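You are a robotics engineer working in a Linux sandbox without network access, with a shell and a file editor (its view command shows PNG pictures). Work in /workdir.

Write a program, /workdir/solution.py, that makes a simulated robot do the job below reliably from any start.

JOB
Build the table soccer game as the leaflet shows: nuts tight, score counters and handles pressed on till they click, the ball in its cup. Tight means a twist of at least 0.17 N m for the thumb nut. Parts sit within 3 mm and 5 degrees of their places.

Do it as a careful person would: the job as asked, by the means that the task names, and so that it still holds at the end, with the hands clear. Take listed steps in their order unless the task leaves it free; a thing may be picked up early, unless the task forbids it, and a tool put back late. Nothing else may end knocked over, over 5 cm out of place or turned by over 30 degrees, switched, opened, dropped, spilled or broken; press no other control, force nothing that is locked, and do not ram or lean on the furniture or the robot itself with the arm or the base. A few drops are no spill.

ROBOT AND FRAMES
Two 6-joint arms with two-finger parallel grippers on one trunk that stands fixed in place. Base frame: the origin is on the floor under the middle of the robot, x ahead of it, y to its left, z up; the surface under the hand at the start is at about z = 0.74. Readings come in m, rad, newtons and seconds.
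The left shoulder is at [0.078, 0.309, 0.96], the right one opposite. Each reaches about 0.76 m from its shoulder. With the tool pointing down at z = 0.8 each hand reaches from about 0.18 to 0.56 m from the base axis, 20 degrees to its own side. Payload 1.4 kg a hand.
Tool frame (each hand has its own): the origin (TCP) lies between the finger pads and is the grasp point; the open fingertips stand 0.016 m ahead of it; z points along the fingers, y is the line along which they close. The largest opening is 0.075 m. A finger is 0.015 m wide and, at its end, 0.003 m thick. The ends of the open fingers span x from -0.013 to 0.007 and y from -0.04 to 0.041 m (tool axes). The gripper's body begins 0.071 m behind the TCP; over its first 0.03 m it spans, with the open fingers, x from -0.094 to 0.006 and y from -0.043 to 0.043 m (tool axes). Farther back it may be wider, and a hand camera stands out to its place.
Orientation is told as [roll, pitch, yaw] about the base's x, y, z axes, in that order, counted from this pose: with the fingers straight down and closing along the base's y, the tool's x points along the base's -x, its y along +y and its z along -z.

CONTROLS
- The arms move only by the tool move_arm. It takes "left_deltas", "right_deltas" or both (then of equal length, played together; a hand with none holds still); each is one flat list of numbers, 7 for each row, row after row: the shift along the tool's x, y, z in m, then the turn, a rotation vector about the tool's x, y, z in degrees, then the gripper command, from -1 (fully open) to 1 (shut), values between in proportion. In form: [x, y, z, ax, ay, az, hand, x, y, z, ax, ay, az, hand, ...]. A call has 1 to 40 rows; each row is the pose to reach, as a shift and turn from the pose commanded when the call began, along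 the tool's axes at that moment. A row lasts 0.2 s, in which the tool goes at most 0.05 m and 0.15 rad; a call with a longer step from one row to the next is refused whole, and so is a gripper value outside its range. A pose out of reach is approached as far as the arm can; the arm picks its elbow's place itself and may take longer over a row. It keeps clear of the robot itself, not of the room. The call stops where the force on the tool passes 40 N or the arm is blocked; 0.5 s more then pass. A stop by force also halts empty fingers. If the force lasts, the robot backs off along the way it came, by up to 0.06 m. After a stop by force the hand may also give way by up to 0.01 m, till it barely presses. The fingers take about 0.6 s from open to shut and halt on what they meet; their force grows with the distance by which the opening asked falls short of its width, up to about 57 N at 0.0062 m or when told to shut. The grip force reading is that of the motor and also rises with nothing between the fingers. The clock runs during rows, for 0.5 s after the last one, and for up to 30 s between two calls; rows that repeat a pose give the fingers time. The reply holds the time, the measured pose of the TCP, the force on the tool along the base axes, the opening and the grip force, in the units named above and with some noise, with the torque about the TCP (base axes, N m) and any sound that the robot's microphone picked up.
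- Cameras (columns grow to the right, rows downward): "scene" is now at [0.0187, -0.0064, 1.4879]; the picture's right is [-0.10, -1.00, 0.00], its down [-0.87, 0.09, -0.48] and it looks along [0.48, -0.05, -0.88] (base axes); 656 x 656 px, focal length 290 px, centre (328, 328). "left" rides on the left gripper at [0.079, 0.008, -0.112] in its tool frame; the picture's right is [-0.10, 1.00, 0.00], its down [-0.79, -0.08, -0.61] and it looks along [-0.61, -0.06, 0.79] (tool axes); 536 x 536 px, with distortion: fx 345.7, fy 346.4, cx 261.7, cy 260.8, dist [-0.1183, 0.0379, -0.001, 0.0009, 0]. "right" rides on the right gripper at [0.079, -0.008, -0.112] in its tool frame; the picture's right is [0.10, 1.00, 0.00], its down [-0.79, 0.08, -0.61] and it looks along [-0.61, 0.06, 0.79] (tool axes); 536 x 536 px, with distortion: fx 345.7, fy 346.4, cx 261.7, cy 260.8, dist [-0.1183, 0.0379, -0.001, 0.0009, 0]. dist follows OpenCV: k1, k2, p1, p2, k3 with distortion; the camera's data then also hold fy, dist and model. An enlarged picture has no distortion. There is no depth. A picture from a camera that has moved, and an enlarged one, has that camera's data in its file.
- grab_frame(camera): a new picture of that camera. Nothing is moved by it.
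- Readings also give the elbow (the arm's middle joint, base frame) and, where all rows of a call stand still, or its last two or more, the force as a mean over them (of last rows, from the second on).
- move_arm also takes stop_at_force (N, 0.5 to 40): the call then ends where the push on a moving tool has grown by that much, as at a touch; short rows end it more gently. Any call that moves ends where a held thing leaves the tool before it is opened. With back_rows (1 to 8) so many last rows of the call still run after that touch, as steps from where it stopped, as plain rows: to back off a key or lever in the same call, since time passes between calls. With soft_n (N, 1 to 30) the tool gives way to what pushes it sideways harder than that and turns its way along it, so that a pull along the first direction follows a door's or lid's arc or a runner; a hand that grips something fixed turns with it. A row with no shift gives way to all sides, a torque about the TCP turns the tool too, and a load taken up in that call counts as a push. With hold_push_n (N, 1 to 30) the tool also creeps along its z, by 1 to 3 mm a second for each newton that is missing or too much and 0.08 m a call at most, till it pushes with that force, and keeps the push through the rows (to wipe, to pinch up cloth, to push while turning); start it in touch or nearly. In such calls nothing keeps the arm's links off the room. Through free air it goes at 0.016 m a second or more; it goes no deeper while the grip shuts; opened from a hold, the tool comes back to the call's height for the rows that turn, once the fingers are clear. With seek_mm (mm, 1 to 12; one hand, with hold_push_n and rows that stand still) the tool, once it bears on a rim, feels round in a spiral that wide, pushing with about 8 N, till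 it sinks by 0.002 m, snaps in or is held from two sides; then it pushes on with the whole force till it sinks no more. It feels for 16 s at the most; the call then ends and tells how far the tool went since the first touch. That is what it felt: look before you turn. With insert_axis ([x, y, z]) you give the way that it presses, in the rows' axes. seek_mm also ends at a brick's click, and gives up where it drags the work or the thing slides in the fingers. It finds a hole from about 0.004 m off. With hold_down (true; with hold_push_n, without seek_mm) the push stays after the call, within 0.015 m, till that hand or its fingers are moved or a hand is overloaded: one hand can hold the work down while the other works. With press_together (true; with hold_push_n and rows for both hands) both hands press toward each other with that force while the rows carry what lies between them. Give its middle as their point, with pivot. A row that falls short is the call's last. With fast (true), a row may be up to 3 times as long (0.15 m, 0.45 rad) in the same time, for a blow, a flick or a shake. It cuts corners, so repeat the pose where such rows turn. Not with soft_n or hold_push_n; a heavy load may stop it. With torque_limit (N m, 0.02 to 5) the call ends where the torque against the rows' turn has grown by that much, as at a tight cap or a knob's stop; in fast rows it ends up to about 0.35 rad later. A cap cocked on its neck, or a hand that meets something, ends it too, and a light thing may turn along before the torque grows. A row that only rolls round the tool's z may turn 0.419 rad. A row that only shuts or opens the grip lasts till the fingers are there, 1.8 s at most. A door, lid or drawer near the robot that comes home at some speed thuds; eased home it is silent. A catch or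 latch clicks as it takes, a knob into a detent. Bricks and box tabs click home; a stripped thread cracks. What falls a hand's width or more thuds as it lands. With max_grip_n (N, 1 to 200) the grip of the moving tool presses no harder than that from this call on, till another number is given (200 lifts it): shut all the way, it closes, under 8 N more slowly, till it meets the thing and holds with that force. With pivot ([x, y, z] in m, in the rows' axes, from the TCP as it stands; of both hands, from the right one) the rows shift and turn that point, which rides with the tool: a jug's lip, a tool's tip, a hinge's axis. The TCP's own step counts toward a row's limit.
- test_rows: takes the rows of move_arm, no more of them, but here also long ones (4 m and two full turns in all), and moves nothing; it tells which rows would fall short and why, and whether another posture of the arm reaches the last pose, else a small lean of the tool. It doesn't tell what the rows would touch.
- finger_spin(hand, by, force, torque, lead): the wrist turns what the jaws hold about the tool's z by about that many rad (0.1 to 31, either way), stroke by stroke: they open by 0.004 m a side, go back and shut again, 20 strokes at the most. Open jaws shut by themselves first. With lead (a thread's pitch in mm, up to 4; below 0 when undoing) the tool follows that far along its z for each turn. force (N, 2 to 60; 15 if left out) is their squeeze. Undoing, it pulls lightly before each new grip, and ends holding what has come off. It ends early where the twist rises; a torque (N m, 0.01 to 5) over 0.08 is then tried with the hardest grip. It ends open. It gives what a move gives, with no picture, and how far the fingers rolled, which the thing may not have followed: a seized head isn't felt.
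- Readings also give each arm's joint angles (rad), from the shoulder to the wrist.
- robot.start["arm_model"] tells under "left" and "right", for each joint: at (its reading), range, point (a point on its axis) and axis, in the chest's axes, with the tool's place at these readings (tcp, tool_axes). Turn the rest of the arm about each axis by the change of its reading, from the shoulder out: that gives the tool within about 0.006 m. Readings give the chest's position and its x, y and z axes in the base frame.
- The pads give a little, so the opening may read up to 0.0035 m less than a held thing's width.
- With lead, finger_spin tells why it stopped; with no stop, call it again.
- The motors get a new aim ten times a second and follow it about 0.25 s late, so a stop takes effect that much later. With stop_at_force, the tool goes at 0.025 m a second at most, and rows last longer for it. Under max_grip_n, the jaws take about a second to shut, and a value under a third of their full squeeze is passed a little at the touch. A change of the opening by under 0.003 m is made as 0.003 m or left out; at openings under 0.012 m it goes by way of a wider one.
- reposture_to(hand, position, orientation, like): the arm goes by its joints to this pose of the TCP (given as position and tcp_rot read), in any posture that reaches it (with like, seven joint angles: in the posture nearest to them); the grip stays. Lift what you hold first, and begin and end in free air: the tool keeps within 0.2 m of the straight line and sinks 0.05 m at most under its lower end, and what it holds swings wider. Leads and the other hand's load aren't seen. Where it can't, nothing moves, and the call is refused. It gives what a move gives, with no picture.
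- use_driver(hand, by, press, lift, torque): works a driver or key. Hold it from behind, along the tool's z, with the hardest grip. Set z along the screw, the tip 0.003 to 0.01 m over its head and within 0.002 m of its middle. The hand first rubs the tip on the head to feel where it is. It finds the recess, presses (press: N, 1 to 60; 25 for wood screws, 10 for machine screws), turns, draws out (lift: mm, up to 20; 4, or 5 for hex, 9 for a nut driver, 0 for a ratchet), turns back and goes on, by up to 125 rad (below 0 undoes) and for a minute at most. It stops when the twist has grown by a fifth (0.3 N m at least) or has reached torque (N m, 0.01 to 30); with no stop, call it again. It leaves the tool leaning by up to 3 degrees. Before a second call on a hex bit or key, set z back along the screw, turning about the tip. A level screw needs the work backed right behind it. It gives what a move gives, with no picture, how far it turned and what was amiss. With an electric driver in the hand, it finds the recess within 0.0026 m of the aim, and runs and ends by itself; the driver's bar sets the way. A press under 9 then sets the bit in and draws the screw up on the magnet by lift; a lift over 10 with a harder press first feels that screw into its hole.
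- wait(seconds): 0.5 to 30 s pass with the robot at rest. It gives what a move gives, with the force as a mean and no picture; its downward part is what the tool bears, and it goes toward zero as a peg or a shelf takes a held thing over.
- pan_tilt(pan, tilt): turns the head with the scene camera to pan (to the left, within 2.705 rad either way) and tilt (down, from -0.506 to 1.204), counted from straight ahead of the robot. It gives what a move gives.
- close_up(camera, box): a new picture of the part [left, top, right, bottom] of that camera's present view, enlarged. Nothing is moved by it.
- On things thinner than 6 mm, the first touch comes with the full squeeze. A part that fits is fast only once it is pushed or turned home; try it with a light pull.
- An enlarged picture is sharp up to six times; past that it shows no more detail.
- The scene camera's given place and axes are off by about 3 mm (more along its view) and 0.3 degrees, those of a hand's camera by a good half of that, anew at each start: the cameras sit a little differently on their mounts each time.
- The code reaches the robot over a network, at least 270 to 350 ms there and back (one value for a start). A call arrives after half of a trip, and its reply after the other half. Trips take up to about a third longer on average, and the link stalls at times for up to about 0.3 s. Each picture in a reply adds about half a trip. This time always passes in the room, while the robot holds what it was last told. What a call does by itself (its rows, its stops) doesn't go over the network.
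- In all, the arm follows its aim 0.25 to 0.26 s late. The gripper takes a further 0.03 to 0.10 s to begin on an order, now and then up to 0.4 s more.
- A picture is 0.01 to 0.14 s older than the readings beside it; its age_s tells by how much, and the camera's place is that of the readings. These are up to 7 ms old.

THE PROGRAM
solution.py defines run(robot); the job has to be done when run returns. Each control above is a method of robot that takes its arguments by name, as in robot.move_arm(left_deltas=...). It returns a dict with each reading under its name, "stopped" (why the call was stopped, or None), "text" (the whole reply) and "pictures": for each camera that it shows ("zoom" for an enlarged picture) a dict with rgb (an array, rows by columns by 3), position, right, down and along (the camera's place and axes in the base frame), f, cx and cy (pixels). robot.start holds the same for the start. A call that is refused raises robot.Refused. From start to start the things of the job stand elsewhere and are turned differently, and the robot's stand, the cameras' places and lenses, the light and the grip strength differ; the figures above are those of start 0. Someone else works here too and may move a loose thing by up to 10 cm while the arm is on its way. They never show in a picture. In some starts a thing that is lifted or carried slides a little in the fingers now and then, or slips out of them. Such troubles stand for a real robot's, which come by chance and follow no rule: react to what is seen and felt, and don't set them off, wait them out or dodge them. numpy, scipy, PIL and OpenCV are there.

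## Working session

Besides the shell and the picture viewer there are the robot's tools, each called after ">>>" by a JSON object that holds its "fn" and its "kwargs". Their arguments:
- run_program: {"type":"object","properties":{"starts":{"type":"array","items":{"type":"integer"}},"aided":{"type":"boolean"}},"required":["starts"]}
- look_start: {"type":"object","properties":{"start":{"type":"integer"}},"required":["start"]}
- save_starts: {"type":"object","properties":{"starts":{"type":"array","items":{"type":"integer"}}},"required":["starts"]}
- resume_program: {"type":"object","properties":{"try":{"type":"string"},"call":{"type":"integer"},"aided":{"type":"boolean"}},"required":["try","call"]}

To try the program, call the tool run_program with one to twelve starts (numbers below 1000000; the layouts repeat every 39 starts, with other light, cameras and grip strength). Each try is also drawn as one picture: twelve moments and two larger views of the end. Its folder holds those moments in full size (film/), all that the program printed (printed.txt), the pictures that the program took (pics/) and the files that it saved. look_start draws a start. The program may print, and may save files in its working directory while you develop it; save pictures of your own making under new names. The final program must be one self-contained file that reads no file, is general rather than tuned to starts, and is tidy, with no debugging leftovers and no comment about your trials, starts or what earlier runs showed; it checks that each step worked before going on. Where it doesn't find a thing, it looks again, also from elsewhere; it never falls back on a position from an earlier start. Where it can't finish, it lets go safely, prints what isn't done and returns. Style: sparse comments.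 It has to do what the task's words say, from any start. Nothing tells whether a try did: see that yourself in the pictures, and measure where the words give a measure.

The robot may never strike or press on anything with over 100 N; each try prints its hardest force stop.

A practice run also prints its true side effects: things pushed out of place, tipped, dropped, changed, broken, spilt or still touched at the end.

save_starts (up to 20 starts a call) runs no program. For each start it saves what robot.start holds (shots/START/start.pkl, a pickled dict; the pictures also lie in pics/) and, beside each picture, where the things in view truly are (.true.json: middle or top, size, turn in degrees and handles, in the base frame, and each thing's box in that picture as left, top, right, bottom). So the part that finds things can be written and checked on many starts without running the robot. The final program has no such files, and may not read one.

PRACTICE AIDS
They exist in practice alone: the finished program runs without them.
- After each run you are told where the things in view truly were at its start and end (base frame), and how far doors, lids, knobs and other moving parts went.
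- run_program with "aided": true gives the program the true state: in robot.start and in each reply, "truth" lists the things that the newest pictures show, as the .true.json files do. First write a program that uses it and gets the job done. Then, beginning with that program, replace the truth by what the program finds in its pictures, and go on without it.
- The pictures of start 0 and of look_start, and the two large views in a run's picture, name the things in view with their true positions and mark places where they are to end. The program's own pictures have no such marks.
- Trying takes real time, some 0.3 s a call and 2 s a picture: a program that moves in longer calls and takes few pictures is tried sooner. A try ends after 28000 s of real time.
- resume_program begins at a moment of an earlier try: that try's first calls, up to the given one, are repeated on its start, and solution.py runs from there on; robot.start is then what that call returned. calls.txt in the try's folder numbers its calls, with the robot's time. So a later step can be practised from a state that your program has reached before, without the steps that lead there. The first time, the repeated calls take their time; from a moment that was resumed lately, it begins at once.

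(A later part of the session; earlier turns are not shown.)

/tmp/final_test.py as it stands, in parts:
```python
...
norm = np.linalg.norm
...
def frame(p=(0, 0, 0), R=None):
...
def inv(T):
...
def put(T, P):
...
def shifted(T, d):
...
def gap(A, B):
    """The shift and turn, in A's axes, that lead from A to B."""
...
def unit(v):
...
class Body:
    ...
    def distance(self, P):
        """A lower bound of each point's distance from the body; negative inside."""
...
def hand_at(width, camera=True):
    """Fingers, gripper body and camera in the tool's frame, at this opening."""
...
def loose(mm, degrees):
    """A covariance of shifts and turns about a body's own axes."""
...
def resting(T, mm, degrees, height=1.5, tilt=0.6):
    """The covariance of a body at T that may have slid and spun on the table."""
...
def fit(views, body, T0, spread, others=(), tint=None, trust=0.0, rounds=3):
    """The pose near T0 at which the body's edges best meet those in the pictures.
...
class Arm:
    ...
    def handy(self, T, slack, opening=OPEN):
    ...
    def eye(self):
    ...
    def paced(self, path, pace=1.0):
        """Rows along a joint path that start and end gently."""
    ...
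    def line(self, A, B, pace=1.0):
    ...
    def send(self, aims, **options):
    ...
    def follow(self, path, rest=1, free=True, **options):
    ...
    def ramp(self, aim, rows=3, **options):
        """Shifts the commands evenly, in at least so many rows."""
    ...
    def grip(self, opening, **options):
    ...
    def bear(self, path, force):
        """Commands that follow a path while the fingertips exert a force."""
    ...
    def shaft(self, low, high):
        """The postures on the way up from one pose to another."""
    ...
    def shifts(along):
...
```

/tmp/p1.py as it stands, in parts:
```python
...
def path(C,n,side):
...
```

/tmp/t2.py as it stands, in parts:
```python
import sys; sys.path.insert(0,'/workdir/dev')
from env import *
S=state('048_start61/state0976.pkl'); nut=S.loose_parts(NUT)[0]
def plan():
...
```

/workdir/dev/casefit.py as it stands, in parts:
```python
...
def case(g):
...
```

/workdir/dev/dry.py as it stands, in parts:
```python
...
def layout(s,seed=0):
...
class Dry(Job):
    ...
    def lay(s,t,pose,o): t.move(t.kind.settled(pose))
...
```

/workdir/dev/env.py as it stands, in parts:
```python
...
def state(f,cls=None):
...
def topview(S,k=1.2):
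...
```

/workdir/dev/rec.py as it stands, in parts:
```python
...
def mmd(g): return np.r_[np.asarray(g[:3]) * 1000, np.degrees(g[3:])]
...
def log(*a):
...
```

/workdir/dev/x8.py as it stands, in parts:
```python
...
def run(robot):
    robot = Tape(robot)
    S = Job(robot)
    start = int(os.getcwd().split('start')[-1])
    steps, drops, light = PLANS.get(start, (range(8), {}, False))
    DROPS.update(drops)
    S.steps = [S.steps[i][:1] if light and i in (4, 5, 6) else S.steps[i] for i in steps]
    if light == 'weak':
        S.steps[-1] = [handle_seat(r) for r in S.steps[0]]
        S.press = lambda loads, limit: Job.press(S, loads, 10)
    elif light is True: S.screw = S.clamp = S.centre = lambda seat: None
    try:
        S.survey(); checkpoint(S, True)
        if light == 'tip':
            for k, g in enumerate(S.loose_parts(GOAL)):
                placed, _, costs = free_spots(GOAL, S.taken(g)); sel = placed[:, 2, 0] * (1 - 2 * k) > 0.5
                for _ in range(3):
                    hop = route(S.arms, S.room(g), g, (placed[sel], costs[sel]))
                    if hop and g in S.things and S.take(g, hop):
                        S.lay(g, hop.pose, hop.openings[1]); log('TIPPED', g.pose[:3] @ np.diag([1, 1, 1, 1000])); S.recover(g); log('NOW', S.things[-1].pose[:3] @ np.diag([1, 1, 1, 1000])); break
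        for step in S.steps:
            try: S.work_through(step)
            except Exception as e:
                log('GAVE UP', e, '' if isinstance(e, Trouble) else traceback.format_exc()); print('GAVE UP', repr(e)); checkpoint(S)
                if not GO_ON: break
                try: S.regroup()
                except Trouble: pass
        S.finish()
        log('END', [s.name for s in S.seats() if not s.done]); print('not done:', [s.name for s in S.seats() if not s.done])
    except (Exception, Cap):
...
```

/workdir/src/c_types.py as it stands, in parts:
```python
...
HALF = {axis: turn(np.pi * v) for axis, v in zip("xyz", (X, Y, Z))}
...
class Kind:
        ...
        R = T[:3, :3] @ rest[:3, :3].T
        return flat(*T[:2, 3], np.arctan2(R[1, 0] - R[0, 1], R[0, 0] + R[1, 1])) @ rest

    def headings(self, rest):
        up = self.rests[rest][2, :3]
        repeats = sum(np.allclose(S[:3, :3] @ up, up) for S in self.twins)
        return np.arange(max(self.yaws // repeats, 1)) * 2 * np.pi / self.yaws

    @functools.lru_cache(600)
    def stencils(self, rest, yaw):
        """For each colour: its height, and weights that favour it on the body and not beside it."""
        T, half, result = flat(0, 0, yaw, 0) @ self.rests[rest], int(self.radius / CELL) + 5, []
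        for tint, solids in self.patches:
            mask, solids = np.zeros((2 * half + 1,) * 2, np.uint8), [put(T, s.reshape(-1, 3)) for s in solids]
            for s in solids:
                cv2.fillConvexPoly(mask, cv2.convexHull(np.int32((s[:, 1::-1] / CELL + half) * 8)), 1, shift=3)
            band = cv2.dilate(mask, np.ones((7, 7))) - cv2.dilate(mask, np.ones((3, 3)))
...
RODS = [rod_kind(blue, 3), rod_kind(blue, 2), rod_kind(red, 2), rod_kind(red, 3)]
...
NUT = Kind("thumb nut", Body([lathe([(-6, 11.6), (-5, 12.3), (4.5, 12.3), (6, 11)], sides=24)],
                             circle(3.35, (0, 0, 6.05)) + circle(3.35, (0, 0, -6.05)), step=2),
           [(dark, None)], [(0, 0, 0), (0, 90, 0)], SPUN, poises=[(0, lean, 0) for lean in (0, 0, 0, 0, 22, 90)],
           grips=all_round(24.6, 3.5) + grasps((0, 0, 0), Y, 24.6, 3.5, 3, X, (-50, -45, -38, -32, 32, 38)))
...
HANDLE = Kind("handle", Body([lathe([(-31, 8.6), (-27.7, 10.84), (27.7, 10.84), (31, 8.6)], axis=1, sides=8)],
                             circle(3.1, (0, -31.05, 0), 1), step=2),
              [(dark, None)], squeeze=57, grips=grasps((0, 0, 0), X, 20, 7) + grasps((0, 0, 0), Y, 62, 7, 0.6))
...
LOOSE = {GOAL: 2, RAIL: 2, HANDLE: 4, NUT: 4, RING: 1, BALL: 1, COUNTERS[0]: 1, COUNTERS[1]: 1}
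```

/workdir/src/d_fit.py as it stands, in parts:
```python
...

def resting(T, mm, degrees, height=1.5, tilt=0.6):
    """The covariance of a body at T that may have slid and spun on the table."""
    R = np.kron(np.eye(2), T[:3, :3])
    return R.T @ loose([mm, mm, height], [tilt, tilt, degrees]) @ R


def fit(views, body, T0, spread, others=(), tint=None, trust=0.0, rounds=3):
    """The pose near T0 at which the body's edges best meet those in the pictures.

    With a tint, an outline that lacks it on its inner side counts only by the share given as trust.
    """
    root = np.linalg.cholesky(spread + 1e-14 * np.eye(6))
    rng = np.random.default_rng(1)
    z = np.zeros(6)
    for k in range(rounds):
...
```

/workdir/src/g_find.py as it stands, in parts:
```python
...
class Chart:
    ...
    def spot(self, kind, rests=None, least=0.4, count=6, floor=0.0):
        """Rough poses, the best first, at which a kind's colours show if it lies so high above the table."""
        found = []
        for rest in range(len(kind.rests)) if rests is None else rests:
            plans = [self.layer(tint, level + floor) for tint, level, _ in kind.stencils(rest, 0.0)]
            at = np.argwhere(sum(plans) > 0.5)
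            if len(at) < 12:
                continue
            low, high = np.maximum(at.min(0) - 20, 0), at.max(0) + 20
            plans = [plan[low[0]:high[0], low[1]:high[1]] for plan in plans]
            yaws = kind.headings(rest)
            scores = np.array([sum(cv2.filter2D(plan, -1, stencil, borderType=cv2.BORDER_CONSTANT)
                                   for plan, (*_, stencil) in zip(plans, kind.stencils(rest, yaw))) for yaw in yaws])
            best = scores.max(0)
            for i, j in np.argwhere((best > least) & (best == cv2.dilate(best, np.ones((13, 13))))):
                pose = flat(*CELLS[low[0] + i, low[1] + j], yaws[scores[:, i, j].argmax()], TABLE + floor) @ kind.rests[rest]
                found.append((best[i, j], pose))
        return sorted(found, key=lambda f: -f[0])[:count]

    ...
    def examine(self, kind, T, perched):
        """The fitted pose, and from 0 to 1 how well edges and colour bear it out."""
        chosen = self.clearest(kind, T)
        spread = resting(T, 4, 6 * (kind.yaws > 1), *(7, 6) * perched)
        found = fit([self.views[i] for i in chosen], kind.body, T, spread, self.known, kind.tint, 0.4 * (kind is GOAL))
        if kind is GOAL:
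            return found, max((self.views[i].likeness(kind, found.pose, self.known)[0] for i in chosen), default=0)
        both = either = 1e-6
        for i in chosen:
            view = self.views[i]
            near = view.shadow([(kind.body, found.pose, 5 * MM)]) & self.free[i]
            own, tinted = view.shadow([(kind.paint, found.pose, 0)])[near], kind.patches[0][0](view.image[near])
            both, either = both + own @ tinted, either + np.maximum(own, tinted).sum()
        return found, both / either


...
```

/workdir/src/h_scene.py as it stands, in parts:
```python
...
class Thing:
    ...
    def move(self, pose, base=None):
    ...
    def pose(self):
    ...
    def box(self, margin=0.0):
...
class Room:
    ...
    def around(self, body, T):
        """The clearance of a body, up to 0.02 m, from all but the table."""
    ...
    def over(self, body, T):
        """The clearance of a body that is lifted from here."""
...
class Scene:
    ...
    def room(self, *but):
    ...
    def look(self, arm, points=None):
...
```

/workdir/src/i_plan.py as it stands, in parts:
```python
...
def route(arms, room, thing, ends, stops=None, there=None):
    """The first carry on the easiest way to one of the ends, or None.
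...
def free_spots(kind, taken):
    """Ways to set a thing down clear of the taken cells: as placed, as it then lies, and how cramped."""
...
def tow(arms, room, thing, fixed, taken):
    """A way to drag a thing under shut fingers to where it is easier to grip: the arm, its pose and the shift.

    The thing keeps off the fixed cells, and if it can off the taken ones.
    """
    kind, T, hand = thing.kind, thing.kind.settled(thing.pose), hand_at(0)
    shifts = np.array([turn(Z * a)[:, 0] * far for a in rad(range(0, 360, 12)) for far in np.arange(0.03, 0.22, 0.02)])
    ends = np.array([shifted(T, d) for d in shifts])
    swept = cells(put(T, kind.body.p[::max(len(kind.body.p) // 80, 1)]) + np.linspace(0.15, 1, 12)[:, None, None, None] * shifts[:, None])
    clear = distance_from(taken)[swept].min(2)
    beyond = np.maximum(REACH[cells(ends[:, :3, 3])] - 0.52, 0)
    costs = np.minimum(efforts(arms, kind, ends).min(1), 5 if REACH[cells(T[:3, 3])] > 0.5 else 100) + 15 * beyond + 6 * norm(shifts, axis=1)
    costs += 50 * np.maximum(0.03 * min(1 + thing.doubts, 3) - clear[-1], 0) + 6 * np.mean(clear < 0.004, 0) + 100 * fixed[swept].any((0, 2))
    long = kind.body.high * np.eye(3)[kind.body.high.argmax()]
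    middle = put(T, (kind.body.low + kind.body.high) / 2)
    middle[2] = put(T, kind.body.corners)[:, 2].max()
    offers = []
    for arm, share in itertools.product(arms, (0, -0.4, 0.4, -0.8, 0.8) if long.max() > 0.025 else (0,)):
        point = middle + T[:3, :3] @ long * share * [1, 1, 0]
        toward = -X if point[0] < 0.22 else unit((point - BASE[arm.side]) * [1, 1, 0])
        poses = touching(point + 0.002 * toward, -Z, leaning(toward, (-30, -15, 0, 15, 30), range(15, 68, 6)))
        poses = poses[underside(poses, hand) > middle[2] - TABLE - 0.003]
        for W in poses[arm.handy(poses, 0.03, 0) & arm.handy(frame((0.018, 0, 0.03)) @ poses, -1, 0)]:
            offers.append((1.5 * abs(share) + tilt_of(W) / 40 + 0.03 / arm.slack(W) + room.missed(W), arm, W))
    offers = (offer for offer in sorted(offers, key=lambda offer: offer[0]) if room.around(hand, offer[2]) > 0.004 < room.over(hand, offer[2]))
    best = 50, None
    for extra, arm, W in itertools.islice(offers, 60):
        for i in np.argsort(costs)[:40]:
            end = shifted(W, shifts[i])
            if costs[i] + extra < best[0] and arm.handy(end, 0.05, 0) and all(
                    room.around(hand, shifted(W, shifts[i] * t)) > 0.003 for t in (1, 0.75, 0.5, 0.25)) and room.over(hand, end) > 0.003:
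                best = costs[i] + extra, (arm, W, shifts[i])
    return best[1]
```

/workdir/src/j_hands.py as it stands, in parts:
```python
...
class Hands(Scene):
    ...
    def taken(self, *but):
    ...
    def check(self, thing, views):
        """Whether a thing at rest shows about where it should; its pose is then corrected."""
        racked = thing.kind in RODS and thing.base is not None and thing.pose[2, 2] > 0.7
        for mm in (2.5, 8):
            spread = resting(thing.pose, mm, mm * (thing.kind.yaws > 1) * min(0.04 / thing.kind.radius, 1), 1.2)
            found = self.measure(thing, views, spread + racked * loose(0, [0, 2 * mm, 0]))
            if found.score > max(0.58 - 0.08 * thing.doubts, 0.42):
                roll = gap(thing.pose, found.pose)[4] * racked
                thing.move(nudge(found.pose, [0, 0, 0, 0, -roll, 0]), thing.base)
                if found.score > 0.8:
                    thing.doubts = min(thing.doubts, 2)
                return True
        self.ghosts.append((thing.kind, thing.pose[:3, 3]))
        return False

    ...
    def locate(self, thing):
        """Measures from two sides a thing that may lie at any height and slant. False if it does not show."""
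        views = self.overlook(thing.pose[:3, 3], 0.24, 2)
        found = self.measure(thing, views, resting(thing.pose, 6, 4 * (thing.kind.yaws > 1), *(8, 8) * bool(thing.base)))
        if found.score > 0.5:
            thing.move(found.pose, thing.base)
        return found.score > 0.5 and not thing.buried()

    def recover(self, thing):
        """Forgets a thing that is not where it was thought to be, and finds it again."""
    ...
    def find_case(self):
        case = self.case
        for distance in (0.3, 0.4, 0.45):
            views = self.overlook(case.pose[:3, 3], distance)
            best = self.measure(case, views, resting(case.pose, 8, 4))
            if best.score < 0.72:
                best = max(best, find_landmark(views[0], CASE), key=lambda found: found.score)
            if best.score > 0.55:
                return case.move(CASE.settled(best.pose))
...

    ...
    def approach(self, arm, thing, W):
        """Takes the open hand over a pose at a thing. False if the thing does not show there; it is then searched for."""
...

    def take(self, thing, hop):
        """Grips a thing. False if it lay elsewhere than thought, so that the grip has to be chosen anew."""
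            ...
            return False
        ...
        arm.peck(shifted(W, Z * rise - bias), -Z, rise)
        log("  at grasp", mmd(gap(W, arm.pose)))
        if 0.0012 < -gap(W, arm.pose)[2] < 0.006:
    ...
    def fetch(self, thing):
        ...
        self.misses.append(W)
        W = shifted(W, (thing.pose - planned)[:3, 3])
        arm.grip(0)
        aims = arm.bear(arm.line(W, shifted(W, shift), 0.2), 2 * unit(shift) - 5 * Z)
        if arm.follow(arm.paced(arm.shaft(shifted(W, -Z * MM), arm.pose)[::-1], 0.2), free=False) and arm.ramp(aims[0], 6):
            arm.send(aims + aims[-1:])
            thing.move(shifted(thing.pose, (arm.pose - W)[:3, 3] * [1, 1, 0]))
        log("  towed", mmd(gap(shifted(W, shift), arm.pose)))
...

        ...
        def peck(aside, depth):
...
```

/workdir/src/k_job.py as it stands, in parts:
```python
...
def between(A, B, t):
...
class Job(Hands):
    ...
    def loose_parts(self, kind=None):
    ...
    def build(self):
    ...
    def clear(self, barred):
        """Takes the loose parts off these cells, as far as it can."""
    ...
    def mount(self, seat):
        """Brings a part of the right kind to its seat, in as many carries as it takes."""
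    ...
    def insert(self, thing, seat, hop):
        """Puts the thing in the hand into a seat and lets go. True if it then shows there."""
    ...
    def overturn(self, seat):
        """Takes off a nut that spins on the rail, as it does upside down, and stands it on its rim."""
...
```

View /tmp/m.png

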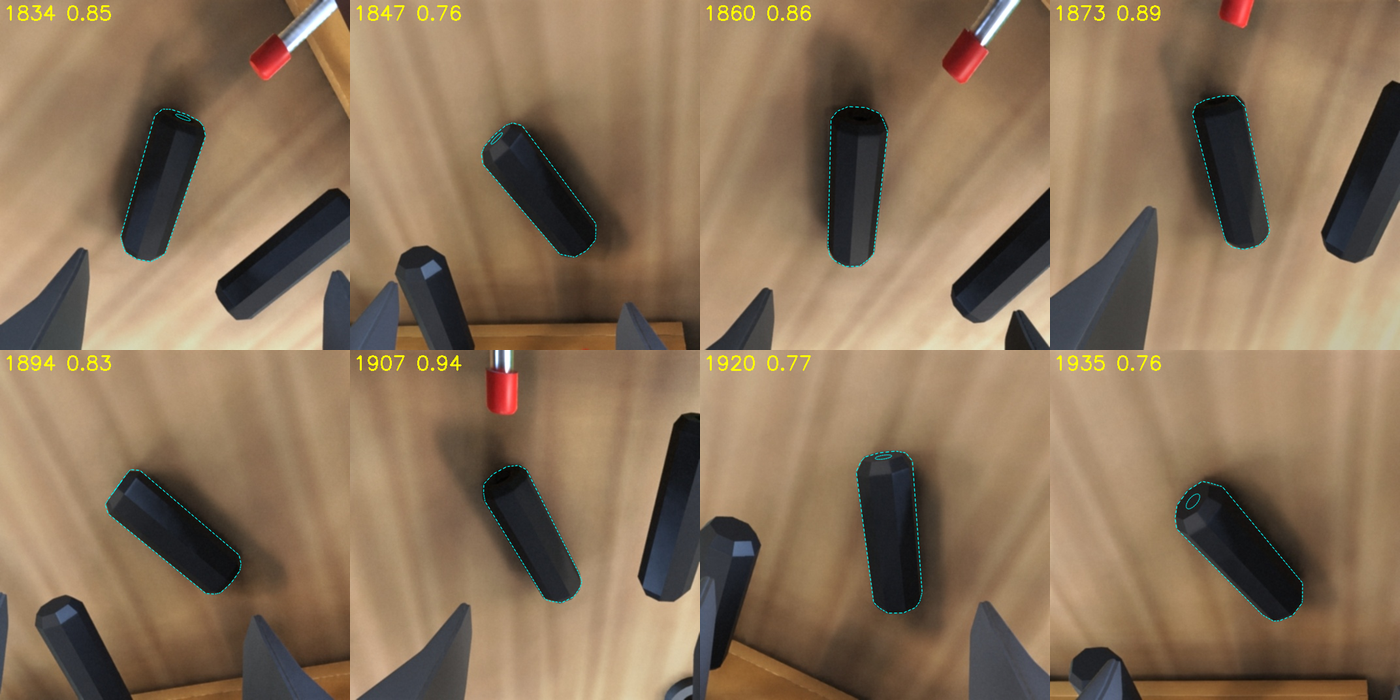

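```bash
cd /workdir; cat > /tmp/e4.py <<'E'
import sys; sys.path.insert(0,'/tmp'); from ed import *
between('c_types','    def headings(self, rest):','    @functools.lru_cache(600)','''    def headings(self, T):
        """The turns about the vertical at which it looks different, when it lies like this."""
        repeats = sum(T[2, :3] @ S[:3, :3] @ T[2, :3] > 0.98 for S in self.twins)
        return np.arange(max(self.yaws // repeats, 1)) * 2 * np.pi / self.yaws

    def spread(self, T, mm, degrees, height=1.5, tilt=0.6):
        """The covariance of a pose from which it may have slid and spun on the table."""
        R = np.kron(np.eye(2), T[:3, :3])
        return R.T @ loose([mm, mm, height], [tilt, tilt, degrees * (len(self.headings(T)) > 1)]) @ R

''')
between('d_fit','def resting(','def fit(','')
sub('g_find','kind.headings(rest)','kind.headings(kind.rests[rest])')
sub('g_find','resting(T, 4, 6 * (kind.yaws > 1), *(7, 6) * perched)','kind.spread(T, 4, 6, *(7, 6) * perched)')
sub('j_hands','resting(thing.pose, mm, mm * (thing.kind.yaws > 1) * min(0.04 / thing.kind.radius, 1), 1.2)','thing.kind.spread(thing.pose, mm, mm * min(0.04 / thing.kind.radius, 1), 1.2)')
sub('j_hands','resting(thing.pose, 6, 4 * (thing.kind.yaws > 1), *(8, 8) * bool(thing.base))','thing.kind.spread(thing.pose, 6, 4, *(8, 8) * bool(thing.base))')
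sub('j_hands','resting(case.pose, 8, 4)','CASE.spread(case.pose, 8, 4)')
between('j_hands','    def take(self, thing, hop):','        log("  at grasp", mmd','''    def descend(self, arm, thing, grasp, rise, play):
        """Lines the fingers up over a pose on a thing, to within a play along the tool's axes, and lowers them to it."""
        arm.follow(arm.paced(arm.shaft(shifted(thing.pose @ grasp, Z * (rise + 0.009)), arm.pose)[::-1], 0.7), rest=0)
        bias = np.zeros(3)
        for _ in range(6):
            W = shifted(thing.pose @ grasp, Z * rise)
            arm.peck(shifted(W, -bias), -Z)
            bias += 0.8 * (arm.pose - W)[:3, 3]
            self.check(thing, [self.look(arm, thing.box(0.01))])
            miss = gap(shifted(thing.pose @ grasp, Z * rise), arm.pose)
            log("  hover", mmd(miss))
            if np.all(np.abs(miss[:3]) < play):
                break
        arm.peck(shifted(thing.pose @ grasp, Z * rise - bias), -Z, rise)
        return thing.pose @ grasp

    def take(self, thing, hop):
        """Grips a thing. False if it lay elsewhere than thought, so that the grip has to be chosen anew."""
        arm, planned = hop.arm, thing.pose
        if not self.approach(arm, thing, planned @ hop.grasp):
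            return False
        if norm(thing.box() - put(planned, put(inv(thing.pose), thing.box())), axis=1).max() > 0.008:
            return False
        arm.grip(hop.openings[0])
        rise = put(thing.pose, thing.body.corners)[:, 2].max() + 0.003 - put(thing.pose @ hop.grasp, hand_at(75).corners)[:, 2].min()
        W = self.descend(arm, thing, hop.grasp, max(rise, 0.008), (0.0035, max((arm.opening - hop.width) / 2 - 0.002, 0.0008), 0.0035))
''')
between('j_hands','''        W = shifted(W, (thing.pose - planned)[:3, 3])''','''            arm.send(aims + aims[-1:])''','''        arm.grip(0)
        W = self.descend(arm, thing, inv(thing.pose) @ shifted(W, (thing.pose - planned)[:3, 3]), 0.005, 0.002)
        aims = arm.bear(arm.line(W, shifted(W, shift), 0.2), 2 * unit(shift) - 5 * Z)
        if arm.ramp(aims[0], 6):
''')
sub('i_plan','''    long = kind.body.high * np.eye(3)[kind.body.high.argmax()]
    middle = put(T, (kind.body.low + kind.body.high) / 2)
    middle[2] = put(T, kind.body.corners)[:, 2].max()
''','''    long, corners = T[:3, kind.body.high.argmax()] * kind.body.high.max() * [1, 1, 0], put(T, kind.body.corners)
    costs += 8 * norm(np.cross(unit(shifts), unit(long)), axis=1) * (kind is HANDLE)
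    middle = corners[corners[:, 2] > corners[:, 2].max() - 0.0005].mean(0)
''')
sub('i_plan','if long.max() > 0.025 else','if norm(long) > 0.025 else')
sub('i_plan','middle + T[:3, :3] @ long * share * [1, 1, 0]','middle + long * share')
sub('i_plan','The thing keeps off the fixed cells, and if it can off the taken ones.','The thing keeps off the fixed cells, and if it can off the taken ones. A handle rolls unless it is dragged lengthwise.')
E
python3 /tmp/e4.py; grep -n "resting\|\.yaws" src/*.py dev/*.py | cut -c1-140; OMP_NUM_THREADS=1 python3 /tmp/t2.py; cat > /tmp/t5.py <<'E'
import sys; sys.path.insert(0,'/workdir/dev')
from env import *
for k in (*LOOSE,*RODS):
    for r in k.rests:
        c=put(r,k.body.corners); m=c[c[:,2]>c[:,2].max()-.0005].mean(0); print(k.name,len(k.headings(r)),(m*1000).round(1),round(1000*k.body.distance(put(inv(r),m[None]))[0],1))
print(len(NUT.grasps))
E
python3 /tmp/t5.py
```

```text
src/c_types.py:33:        self.name, self.body, self.yaws, self.squeeze = name, body, yaws, squeeze
src/c_types.py:56:        return np.arange(max(self.yaws // repeats, 1)) * 2 * np.pi / self.yaws
('left', array([[-0.06,  0.79, -0.61,  0.17],
       [ 0.99, -0.06, -0.16,  0.01],
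       [-0.16, -0.61, -0.78,  0.77],
       [ 0.  ,  0.  ,  0.  ,  1.  ]]), array([0.07, 0.08, 0.  ]))
route handle 1 hops 3.6 right 6 checks [ 235. -390.] tilts 7.0 7.0
[('handle', array([0.23, 0.01]), True)]
('left', array([[-0.06,  0.79, -0.61,  0.17],
       [ 0.99, -0.06, -0.16,  0.01],
       [-0.16, -0.61, -0.78,  0.77],
       [ 0.  ,  0.  ,  0.  ,  1.  ]]), array([0.07, 0.  , 0.  ]))
[ 0.03 -0.01  0.06] 0.3590060300599135
[-0.  0. -0.] 0.45 0.013
[ 0.01 -0.01  0.02] 0.42 0.009
[ 0.01 -0.01  0.04] 0.41 0.009
[ 0.03 -0.01  0.06] 0.36 0.025
goal 24 [ 1.9  0.  40. ] 0.0
goal 24 [ 8.  0. 30.] 2.0
goal 24 [ 0.  0. 30.] 0.0
goal 24 [ 2.5  0.  40. ] 9.5
side rail 45 [ 0.  0. 12.] 0.0
handle 24 [-0.  0. 20.] 0.0
thumb nut 1 [-0.  0. 12.] 0.0
thumb nut 24 [-0.3  0.  24.4] 0.0
ring 1 [-0.  0. 10.] 0.0
ball 1 [-0.   0.  21.7] 0.0
red score counter 48 [ 4.9  0.  13.8] 0.0
red score counter 24 [ 0.  0. 24.] 0.9
blue score counter 48 [ 4.9  0.  13.8] 0.0
blue score counter 24 [ 0.  0. 24.] 0.9
blue attack rod 120 [ 5.2  0.  11.9] 0.4
blue attack rod 120 [-5.2  0.  11.9] 0.4
blue attack rod 120 [-0.   0.  53.5] -0.0
blue defense rod 120 [ 3.9  0.  11.9] 4.0
blue defense rod 120 [-3.9  0.  11.9] 4.0
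blue defense rod 120 [-0.   0.  53.5] 15.0
red defense rod 120 [ 3.9  0.  11.9] 4.0
red defense rod 120 [-3.9  0.  11.9] 4.0
red defense rod 120 [-0.   0.  53.5] 15.0
red attack rod 120 [ 5.2  0.  11.9] 0.4
red attack rod 120 [-5.2  0.  11.9] 0.4
red attack rod 120 [-0.   0.  53.5] -0.0
324
```

```bash
cd /workdir; cat dev/dr.sh; cat dev/dry.py | head -80; python3 - <<'E'
import sys; sys.path.insert(0,'/tmp'); from ed import *
sub('dev/x8.py','if light and i in (4, 5, 6)',"if light and light != 'flip' and i in (4, 5, 6)")
sub('dev/x8.py','''        for step in S.steps:
            try''','''        if light == 'flip':
            for k, g in enumerate(sorted(S.loose_parts(NUT), key=lambda g: abs(g.pose[0, 3] - 0.4))[:3]):
                for _ in range(4):
                    placed, lying, costs = free_spots(NUT, S.taken(g)); sel = np.abs(placed[:, 2, 2]) < 0.1
                    hop = g in S.things and route(S.arms, S.room(g), g, (placed[sel], costs[sel]), (placed, lying, costs))
                    if hop and S.take(g, hop):
                        S.lay(g, hop.pose, hop.openings[1]); log('TIPPED', g.pose[:3] @ np.diag([1, 1, 1, 1000]))
                        if hop.stop < 0:
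                            if k == 0: g.move(g.pose @ frame(R=HALF['x']))
                            else: S.recover(g); log('NOW', S.things[-1].pose[:3] @ np.diag([1, 1, 1, 1000]))
                            break
        for step in S.steps:
            try''')
E
```

```text
#!/bin/bash
cat /tmp/d0.txt /tmp/d1.txt | sed "s/'carry': /c/; s/'haul': /h/; s/'tow': /t/; s/HAUL//g; s/H40.40/H/g; s/ball rise/br/; s/ N2[0-9][0-9]/ N/g" | cut -c1-${1:-330}
# dry.py layouts... : the planner alone, on true layouts filled up at random
from env import *
import env, re
LAY=pickle.load(open('/workdir/dev/layouts.pkl','rb')); OUT=[]
def log(*a): OUT.append(' '.join(str(x) for x in a))
env.log=log
def layout(s,seed=0):
    rng=np.random.default_rng(s+100*seed); start=pickle.load(open(f'/workdir/shots/{s}/start.pkl','rb'))
    S=Dry(Fake(start)); rods={}
    for arm in S.arms: arm.errors=USUAL+PRIOR*rng.normal(size=ERRORS)*.8
    for t in LAY[s]:
        n,(x,y,z),yaw=t['name'],t['centre'],rad(t['yaw']); long=yaw+np.pi/2*(t['size'][1]>t['size'][0])
        if 'case' in n: S.case=Thing(CASE,flat(x,y,wrap(2*long)/2+np.pi*(s in (15,26) or seed%2)))
        elif n.endswith(' rod'): rods[n]=np.array([x,y])
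        else:
            k={'goal':GOAL,'side rail':RAIL,'small ball':BALL,'rod handle':HANDLE,'thumb nut':NUT}[n]
            S.things.append(Thing(k,flat(x,y,(long+np.pi/2*(k is GOAL) if k is not HANDLE else yaw)+np.pi*rng.integers(2))@k.rests[0]))
    P=np.array([rods[k.name] for k in RODS]); d=P[3]-P[0]; R=flat(*P.mean(0),np.arctan2(d[1],d[0])); R=R@frame(-Y*.014)
    S.rack=Thing(RACK,R); S.things+=[S.case,S.rack]+[Thing(k,R@frame(np.array([x,0,45])*MM),S.rack) for k,x in zip(RODS,RACKED)]
    edge=min(S.case.pose[0,3]-rng.uniform(.205,.25),min(put(t.pose,t.body.corners)[:,0].min() for t in S.things)+.01); S.edge=edge
    S.table=(CELLS[...,0]>edge)&(CELLS[...,1]>-.6); S.heights=np.float32((CELLS[...,0]>.74)|((CELLS[...,1]>R[1,3]+.16)&(CELLS[...,0]>.28)))*.15
    for k,n in sorted(LOOSE.items(),key=lambda i:i[0] is not RING):
        tries=0
        while sum(t.kind is k for t in S.things)<n:
            tries+=1; T=flat(*(S.case.pose[:2,3]+rng.uniform([-.03,-.19-tries/3000],[.045+tries/3000,-.135]) if k is RING else rng.uniform([.26,-.45],[.68,.33])),rng.uniform(0,6.3))@k.rests[0]
            if distance_from(S.taken())[cells(put(T,k.body.p))].min()>.022 and REACH[cells(T[:3,3])]<.66: S.things.append(Thing(k,T))
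    S.count=dict(carry=0,haul=0,tow=0); S.notes=[]
    return S
class Dry(Job):
    def survey(s): pass
    def face(s,t): t.faced=True
    def take(s,t,hop):
        hop.arm.q=hop.arm.reading_for(t.pose@hop.grasp); t.move(t.pose,hop.arm); t.doubts=0; s.count['carry']+=t is not s.case; return True
    def lay(s,t,pose,o): t.move(t.kind.settled(pose))
    def let_go(s,arm,o): pass
    def find_case(s): pass
    def regroup(s): pass
    def haul(s,arm,poses,f):
        ring=[t for t in s.things if t.kind is RING][0]; d=1
        for T in poses: arm.q=arm.reading_for(T); d=min(d,CASE.body.distance(put(inv(s.case.pose),[ring.pose[:3,3]+Z*.003]))[0]-.0165)
        s.count['haul']+=1; s.notes.append('HAUL(%d,%d,%d)'%(*s.case.pose[:2,3]*1000,np.degrees(yaw_of(s.case.pose)))+' RING%d'%(d*1000)*int(d<.008)); return True
    def fetch(s,t):
        fixed = footprint([(u.body, u.pose) for u in s.things if u.kind in (CASE, RACK, RING)]) | (distance_from(s.table) > 0.02)
        plan=tow(s.arms,s.room(t),t,fixed,s.taken(t))
        if plan: t.move(shifted(t.pose,plan[2])); t.doubts+=1; s.count['tow']+=1; s.notes.append('tow:'+t.kind.name[:9])
        return plan is not None
    def insert(s,t,seat,hop):
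        W=hop.pose@hop.grasp; B=shifted(W,-s.case.pose[:3,:3]@seat.way*(seat.standoff+.002))
        if hop.arm.slack(B)<0 or hop.arm.spacing(B,hop.width)<.005: s.notes.append('HIGH!%s%.2f'%(seat.name[:4],hop.arm.slack(B)))
        if seat.kind is BALL: s.notes.append('ball rise %d tilt %d open %d'%((hop.pose-s.case.pose@seat.local)[2,3]*1000+.5,tilt_of(W),hop.openings[1]*1000))
        if seat.kind in COUNTERS: s.notes.append('C%d/%d'%(hop.arm.strength(W,-Z),tilt_of(W)))
        t.move(s.case.pose@seat.local,s.case); return True
    def screw(s,seat):
        home=shifted(seat.local,-Z*.006); arm,p=stroke(s.arms,s.room(seat.thing),put(s.case.pose,home[:3,3]))
        if arm is None: raise Trouble('no stroke')
        s.notes.append('N%d'%(len(p)*6)); seat.thing.move(s.case.pose@home,s.case)
    def clamp(s,seat):
        rod,x,outward=seat.rod.thing,seat.local[0,3],-seat.way[1]; rod.move(s.case.pose@shifted(seat.rod.local,seat.way*.012),s.case); f=[]
        for point,way in [((x,-0.098*outward,0.0645),-seat.way),(put(seat.thing.local,Y*0.031),seat.way)]:
            way=s.case.pose[:3,:3]@way; T,force=poke(s.left if way[1]<0 else s.right,s.room(),put(s.case.pose,point),way)
            if T is None: raise Trouble('no poke %s'%way.round())
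            f.append(force)
        s.notes.append('H%d/%d'%tuple(f))
    def centre(s,seat):
        h,rod=seat.thing,seat.rod.thing; h.move(rod.pose@frame(Y*.1575),rod)
        if not route(s.arms,s.room(h),h,(shifted(h.pose,-rod.local[1,3]*s.case.pose[:3,1])[None],[0])): s.notes.append('NOCENTRE')
        rod.move(s.case.pose@seat.rod.local,s.case)
env.checkpoint=lambda *a: None
if __name__=='__main__':
    for a in sys.argv[1:]:
        s,seed=(list(map(int,a.split(':')))+[0])[:2]; S=layout(s,seed); t0=time.time(); OUT.clear(); im=topview(S); said=[]
        env.print=lambda *a: said.append(a[0])
        try: S.build(); r='ok'
        except Trouble as e: r='FAILED '+str(e)
        print(a,r,'e%d %.0fs'%(S.edge*1000,time.time()-t0),S.count,*S.notes,*sorted(set(said)),flush=True)
        open(f'/tmp/dry{s}_{seed}.txt','w').write('\n'.join(OUT)); cv2.imwrite(f'/tmp/dry{s}_{seed}.png',np.vstack([im,topview(S)])[...,::-1])
```

```bash
cd /workdir/dev; export OMP_NUM_THREADS=1; (timeout 500 python3 dry.py 1 3 5 7 > /tmp/d0.txt 2>&1 &  timeout 500 python3 dry.py 2 6 10 18 > /tmp/d1.txt 2>&1; wait); ./dr.sh 300; cat > /tmp/t6.py <<'E'
import sys; sys.path.insert(0,'/workdir/dev')
from dry import *
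import env
S=state('048_start40/state0955.pkl',Dry); S.count=dict(carry=0,haul=0,tow=0); S.notes=[]
for seat in [s for s in S.steps[4] if s.done]:
    OUT.clear(); t0=time.time(); nut=seat.thing; keep=nut.pose; S.overturn(seat); print(nut.base, nut.pose[2].round(2), round(time.time()-t0))
    try: S.mount(seat)
    except Trouble as e: print(e)
    print('\n'.join(OUT)); S.things=[t for t in S.things if t.kind is not NUT or t.base or t is nut]
E
python3 /tmp/t6.py
```

```text
1 ok e277 37s {c35, h7, t0} (444,-10,41) (434,-120,12) N N (434,-20,-41) N (439,20,41) N C28/7 C21/14 (424,-39,0) H35/39 H H (419,-40,-2) H27/31 (459,-30,11) br 0 tilt 0 open 38
3 ok e302 44s {c37, h10, t3} tow:blue scor (454,-10,41) tow:goal (449,-140,6) N N (469,-60,-32) N (464,-20,41) (469,30,41) (474,80,41) tow:thumb nut N C32/0 (459,80,41) C20/14 (444,-39,0) H32/36 H H39/40 (439,-40,-2) H24/29 (459,-30,12) br 0 tilt 0 open 38 thumb nut: it cannot be brought to its plac
5 ok e249 42s {c33, h5, t0} (409,-80,35) N N N (394,-40,-3) N (424,-40,0) C36/0 (384,-70,0) C19/7 H H H33/40 H32/35 (459,-30,11) br 0 tilt 0 open 38
Traceback (most recent call last):
  File "/workdir/dev/dry.py", line 73, in <module>
    try: S.build(); r='ok'
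         ~~~~~~~^^
  File "/workdir/src/k_job.py", line 95, in build
    self.work_through(step)
    ~~~~~~~~~~~~~~~~~^^^^^^
  File "/workdir/src/k_job.py", line 105, in work_through
    self.complete(min((seat for seat in step if not seat.done), key=urgency))
    ~~~~~~~~~~~~~^^^^^^^^^^^^^^^^^^^^^^^^^^^^^^^^^^^^^^^^^^^^^^^^^^^^^^^^^^^^
  File "/workdir/src/k_job.py", line 118, in complete
    self.mount(seat)
    ~~~~~~~~~~^^^^^^
  File "/workdir/src/k_job.py", line 247, in mount
    parts, offers = parts or [self.hunt(seat.kind, self.case.pose[:3, 3])], []
                              ~~~~~~~~~^^^^^^^^^^^^^^^^^^^^^^^^^^^^^^^^^^
  File "/workdir/src/j_hands.py", line 68, in hunt
    new = list(self.sweep(arm, wanted, 10, views, 0.25 if radius + kind.radius < 0.1 else 0.31))
  File "/workdir/src/h_scene.py", line 247, in sweep
    yield self.visit(arm, T[best])
          ~~~~~~~~~~^^^^^^^^^^^^^^
  File "/workdir/src/h_scene.py", line 155, in visit
    self.travel(arm, T)
    ~~~~~~~~~~~^^^^^^^^
  File "/workdir/src/h_scene.py", line 127, in travel
    self.park(self.other(arm))
    ~~~~~~~~~^^^^^^^^^^^^^^^^^
  File "/workdir/src/h_scene.py", line 160, in park
    self.travel(arm, PARK[arm.side], 0, False)
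    ~~~~~~~~~~~^^^^^^^^^^^^^^^^^^^^^^^^^^^^^^^
  File "/workdir/src/h_scene.py", line 134, in travel
    arm.glide(raised(arm.pose))
    ~~~~~~~~~^^^^^^^^^^^^^^^^^^
  File "/workdir/src/e_arm.py", line 222, in glide
    return self.follow(self.line(self.pose, T, pace), **options)
           ~~~~~~~~~~~^^^^^^^^^^^^^^^^^^^^^^^^^^^^^^^^^^^^^^^^^^
  File "/workdir/src/e_arm.py", line 204, in follow
    done = self.send(aims + aims[-1:] * rest, **options)
  File "/workdir/src/e_arm.py", line 171, in send
    return drive({self: aims}, **options)
  File "/workdir/src/e_arm.py", line 38, in drive
    reply = robot.move_arm(**rows, **options)
            ^^^^^^^^^^^^^^
AttributeError: 'Fake' object has no attribute 'move_arm'
2 ok e223 50s {c35, h4, t0} (389,-190,5) N N N180 N198 C23/0 (434,-50,0) C40/0 H H H34/39 (369,-40,0) H36/36 (459,-30,11) br 0 tilt 0 open 38
6 ok e289 51s {c38, h7, t1} (454,-289,41) (449,-130,32) N N (449,-280,41) N (454,-220,-41) N C40/0 C21/14 (429,-60,0) H H37/40 H33/37 (429,-60,-2) tow:handle H26/29 (459,-40,9) br 0 tilt 0 open 38
10 ok e261 49s {c29, h6, t2} (419,-229,-14) (409,-170,6) N N N (424,-220,41) tow:thumb nut N C40/0 C21/0 (424,-40,0) tow:handle H35/38 H H (404,-40,-2) H27/33 (459,-30,12) br 0 tilt 0 open 38
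18 ok e288 51s {c41, h7, t0} (444,-289,38) (449,-130,32) N N (449,-280,41) N (454,-160,-41) N C27/0 C21/14 (434,-40,0) H H H33/38 (429,-40,-2) H26/30 (459,-30,11) br 0 tilt 0 open 38
None [-1.    0.    0.    0.75] 3
route thumb nut 1 hops 14.8 left 12 checks [505. 180.] tilts 58.0 32.0
route thumb nut 3 hops 20.2 left 58 checks [355. 315.] tilts 32.0 32.0
route thumb nut 1 hops 6.3 left 50 checks [ 269.99 -106.06] tilts 35.0 35.0
None [-1.    0.    0.    0.75] 0
route thumb nut 1 hops 13.0 right 4 checks [ 295. -450.] tilts 58.0 32.0
route thumb nut 3 hops 20.1 right 70 checks [ 370. -465.] tilts 32.0 32.0
route thumb nut 4 hops 25.9 left 182 checks [370. 285.] tilts 32.0 32.0
route thumb nut 2 hops 10.5 right 54 checks [ 295. -450.] tilts 50.0 18.0
route thumb nut 4 hops 25.7 left 184 checks [355. 315.] tilts 32.0 32.0
route thumb nut 1 hops 2.0 right 50 checks [ 391.89 -235.77] tilts 0.0 0.0
route thumb nut 4 hops 25.9 left 182 checks [370. 285.] tilts 32.0 32.0
None [-1.    0.    0.    0.75] 1
route thumb nut 1 hops 15.8 right 24 checks [ 370. -330.] tilts 51.0 38.0
route thumb nut 3 hops 22.1 right 82 checks [ 385. -450.] tilts 32.0 32.0
route thumb nut 2 hops 12.4 right 54 checks [ 295. -450.] tilts 50.0 18.0
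route thumb nut 1 hops 4.0 right 50 checks [462.38  74.74] tilts 15.0 15.0
```

```bash
cd /workdir/dev; export OMP_NUM_THREADS=1; cat > /tmp/t7.py <<'E'
import sys; sys.path.insert(0,'/workdir/dev')
from dry import *
import env
S=layout(int(sys.argv[1]),0); env.print=lambda *a: log(*a)
f=Dry.fetch
def fetch(s,t):
    p=t.pose[:2,3].copy(); r=f(s,t); log('TOW',t.kind.name,(p*1000).round(),(t.pose[:2,3]*1000).round(),r); return r
Dry.fetch=fetch
try: S.build()
except Exception as e: print(repr(e))
print('\n'.join(l[:120] for l in OUT[-28:])); cv2.imwrite('/tmp/m.png',topview(S,2)[...,::-1])
E
python3 /tmp/t7.py 7
```

```text
AttributeError("'Fake' object has no attribute 'move_arm'")
route blue score counter 1 hops 4.1 right 6 checks [513.96 -60.02] tilts 0.0 0.0
DONE blue score counter
route handle 2 hops 4.3 right 16 checks [310. 135.] tilts 0.0 0.0
route handle 2 hops 4.2 right 8 checks [310. 135.] tilts 0.0 0.0
route handle 2 hops 4.3 right 20 checks [310. 135.] tilts 0.0 0.0
route handle 2 hops 4.3 right 16 checks [310. 135.] tilts 0.0 0.0
route handle 2 hops 4.2 right 8 checks [310. 135.] tilts 0.0 0.0
route handle 2 hops 4.3 right 20 checks [310. 135.] tilts 0.0 0.0
route handle 2 hops 5.4 right 8 checks [340. 195.] tilts 22.0 22.0
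route handle 1 hops 2.0 left 4 checks [403.96  85.98] tilts 0.0 0.0
route handle 2 hops 5.4 right 8 checks [340. 195.] tilts 22.0 22.0
route handle 1 hops 2.0 left 4 checks [403.96  97.48] tilts 0.0 0.0
DONE handle of the red attack rod
route handle 1 hops 2.0 right 4 checks [ 335.96 -206.02] tilts 0.0 0.0
route handle 1 hops 2.0 right 4 checks [ 335.96 -206.02] tilts 0.0 0.0
route handle 1 hops 2.0 right 4 checks [ 335.96 -206.02] tilts 0.0 0.0
route handle 1 hops 2.0 right 4 checks [ 335.96 -206.02] tilts 0.0 0.0
route handle 1 hops 2.0 right 4 checks [ 335.96 -217.52] tilts 0.0 0.0
DONE handle of the blue attack rod
route handle 1 hops 2.9 right 24 checks [ 469.96 -206.02] tilts 0.0 0.0
route handle 1 hops 2.9 right 24 checks [ 469.96 -206.02] tilts 0.0 0.0
route handle 1 hops 2.0 right 4 checks [ 469.96 -217.52] tilts 0.0 0.0
DONE handle of the blue defense rod
TOW handle [616.  49.] [586.  49.] True
TOW handle [586.  49.] [616.  49.] True
TOW handle [616.  49.] [586.  49.] True
TOW handle [586.  49.] [616.  49.] True
TOW handle [616.  49.] [586.  49.] True
```

View /tmp/m.png

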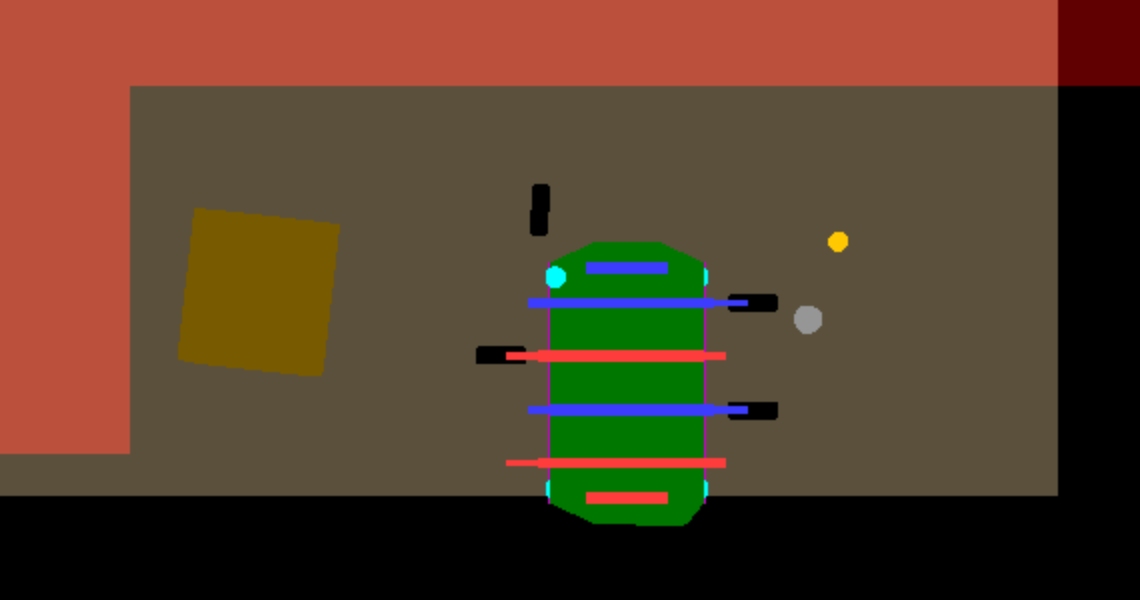

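```bash
cd /workdir; export OMP_NUM_THREADS=1; cat > /tmp/e5.py <<'E'
import sys; sys.path.insert(0,'/tmp'); from ed import *
sub('i_plan','''    costs += 8 * norm(np.cross(unit(shifts), unit(long)), axis=1) * (kind is HANDLE)
''','''    along = unit(shifts) @ unit(long)
    across = (unit(shifts) - np.outer(along, unit(long))) * (kind is HANDLE)
    costs += 8 * np.abs(along) * norm(across, axis=1) + sum(2 * (norm((ends - M)[:, :2, 3], axis=1) < 0.025) for M in room.misses)
''')
sub('i_plan','A handle rolls unless it is dragged lengthwise.','A handle would roll out from under\n    the fingers, so across its length it is pushed from behind.')
between('i_plan','            end = shifted(W, shifts[i])','    return best[1]\n','''            start = shifted(W, -0.011 * across[i])
            end = shifted(start, shifts[i])
            if costs[i] + extra < best[0] and arm.handy(start, 0.02, 0) and arm.handy(end, 0.05, 0) and all(
                    room.around(hand, shifted(start, shifts[i] * t)) > 0.003 for t in (1, 0.75, 0.5, 0.25, 0)) and room.over(hand, end) > 0.003:
                best = costs[i] + extra, (arm, start, shifts[i])
''')
sub('dev/dry.py',"if plan: t.move(","if plan: s.misses.append(plan[1]); t.move(")
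E
python3 /tmp/e5.py; cd dev; python3 /tmp/t7.py 7 | tail -9; tail -42 ../src/i_plan.py
```

```text
route handle 1 hops 2.2 left 12 checks [269.96  85.98] tilts 7.0 7.0
route handle 1 hops 2.1 left 8 checks [269.96  97.48] tilts 7.0 7.0
DONE handle of the red defense rod
stand ball 0.3 [460. -30.] 12 [22.27  0.  ]
route case 1 hops 2.9 right 52 checks [460. -30.] tilts 15.0 15.0
case off [-0.05 -0.01  0.    0.    0.   -0.  ]
route ball 2 hops 5.2 right 12658 checks [295. 180.] tilts 15.0 15.0
route ball 1 hops 2.3 left 56 checks [ 313.87 -130.59] tilts 0.0 0.0
DONE ball
                best = max(best, (rad(6 * len(run) - 2 * abs(tilt)), arm, poses[run[1:]]), key=lambda offer: offer[0])
    return best[1:]


def tow(arms, room, thing, fixed, taken):
    """A way to drag a thing under shut fingers to where it is easier to grip: the arm, its pose and the shift.

    The thing keeps off the fixed cells, and if it can off the taken ones. A handle would roll out from under
    the fingers, so across its length it is pushed from behind.
    """
    kind, T, hand = thing.kind, thing.kind.settled(thing.pose), hand_at(0)
    shifts = np.array([turn(Z * a)[:, 0] * far for a in rad(range(0, 360, 12)) for far in np.arange(0.03, 0.22, 0.02)])
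    ends = np.array([shifted(T, d) for d in shifts])
    swept = cells(put(T, kind.body.p[::max(len(kind.body.p) // 80, 1)]) + np.linspace(0.15, 1, 12)[:, None, None, None] * shifts[:, None])
    clear = distance_from(taken)[swept].min(2)
    beyond = np.maximum(REACH[cells(ends[:, :3, 3])] - 0.52, 0)
    costs = np.minimum(efforts(arms, kind, ends).min(1), 5 if REACH[cells(T[:3, 3])] > 0.5 else 100) + 15 * beyond + 6 * norm(shifts, axis=1)
    costs += 50 * np.maximum(0.03 * min(1 + thing.doubts, 3) - clear[-1], 0) + 6 * np.mean(clear < 0.004, 0) + 100 * fixed[swept].any((0, 2))
    long, corners = T[:3, kind.body.high.argmax()] * kind.body.high.max() * [1, 1, 0], put(T, kind.body.corners)
    along = unit(shifts) @ unit(long)
    across = (unit(shifts) - np.outer(along, unit(long))) * (kind is HANDLE)
    costs += 8 * np.abs(along) * norm(across, axis=1) + sum(2 * (norm((ends - M)[:, :2, 3], axis=1) < 0.025) for M in room.misses)
    middle = corners[corners[:, 2] > corners[:, 2].max() - 0.0005].mean(0)
    offers = []
    for arm, share in itertools.product(arms, (0, -0.4, 0.4, -0.8, 0.8) if norm(long) > 0.025 else (0,)):
        point = middle + long * share
        toward = -X if point[0] < 0.22 else unit((point - BASE[arm.side]) * [1, 1, 0])
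        poses = touching(point + 0.002 * toward, -Z, leaning(toward, (-30, -15, 0, 15, 30), range(15, 68, 6)))
        poses = poses[underside(poses, hand) > middle[2] - TABLE - 0.003]
        for W in poses[arm.handy(poses, 0.03, 0) & arm.handy(frame((0.018, 0, 0.03)) @ poses, -1, 0)]:
            offers.append((1.5 * abs(share) + tilt_of(W) / 40 + 0.03 / arm.slack(W) + room.missed(W), arm, W))
    offers = (offer for offer in sorted(offers, key=lambda offer: offer[0]) if room.around(hand, offer[2]) > 0.004 < room.over(hand, offer[2]))
    best = 50, None
    for extra, arm, W in itertools.islice(offers, 60):
        for i in np.argsort(costs)[:40]:
            start = shifted(W, -0.011 * across[i])
            end = shifted(start, shifts[i])
            if costs[i] + extra < best[0] and arm.handy(start, 0.02, 0) and arm.handy(end, 0.05, 0) and all(
                    room.around(hand, shifted(start, shifts[i] * t)) > 0.003 for t in (1, 0.75, 0.5, 0.25, 0)) and room.over(hand, end) > 0.003:
                best = costs[i] + extra, (arm, start, shifts[i])
    return best[1]
```

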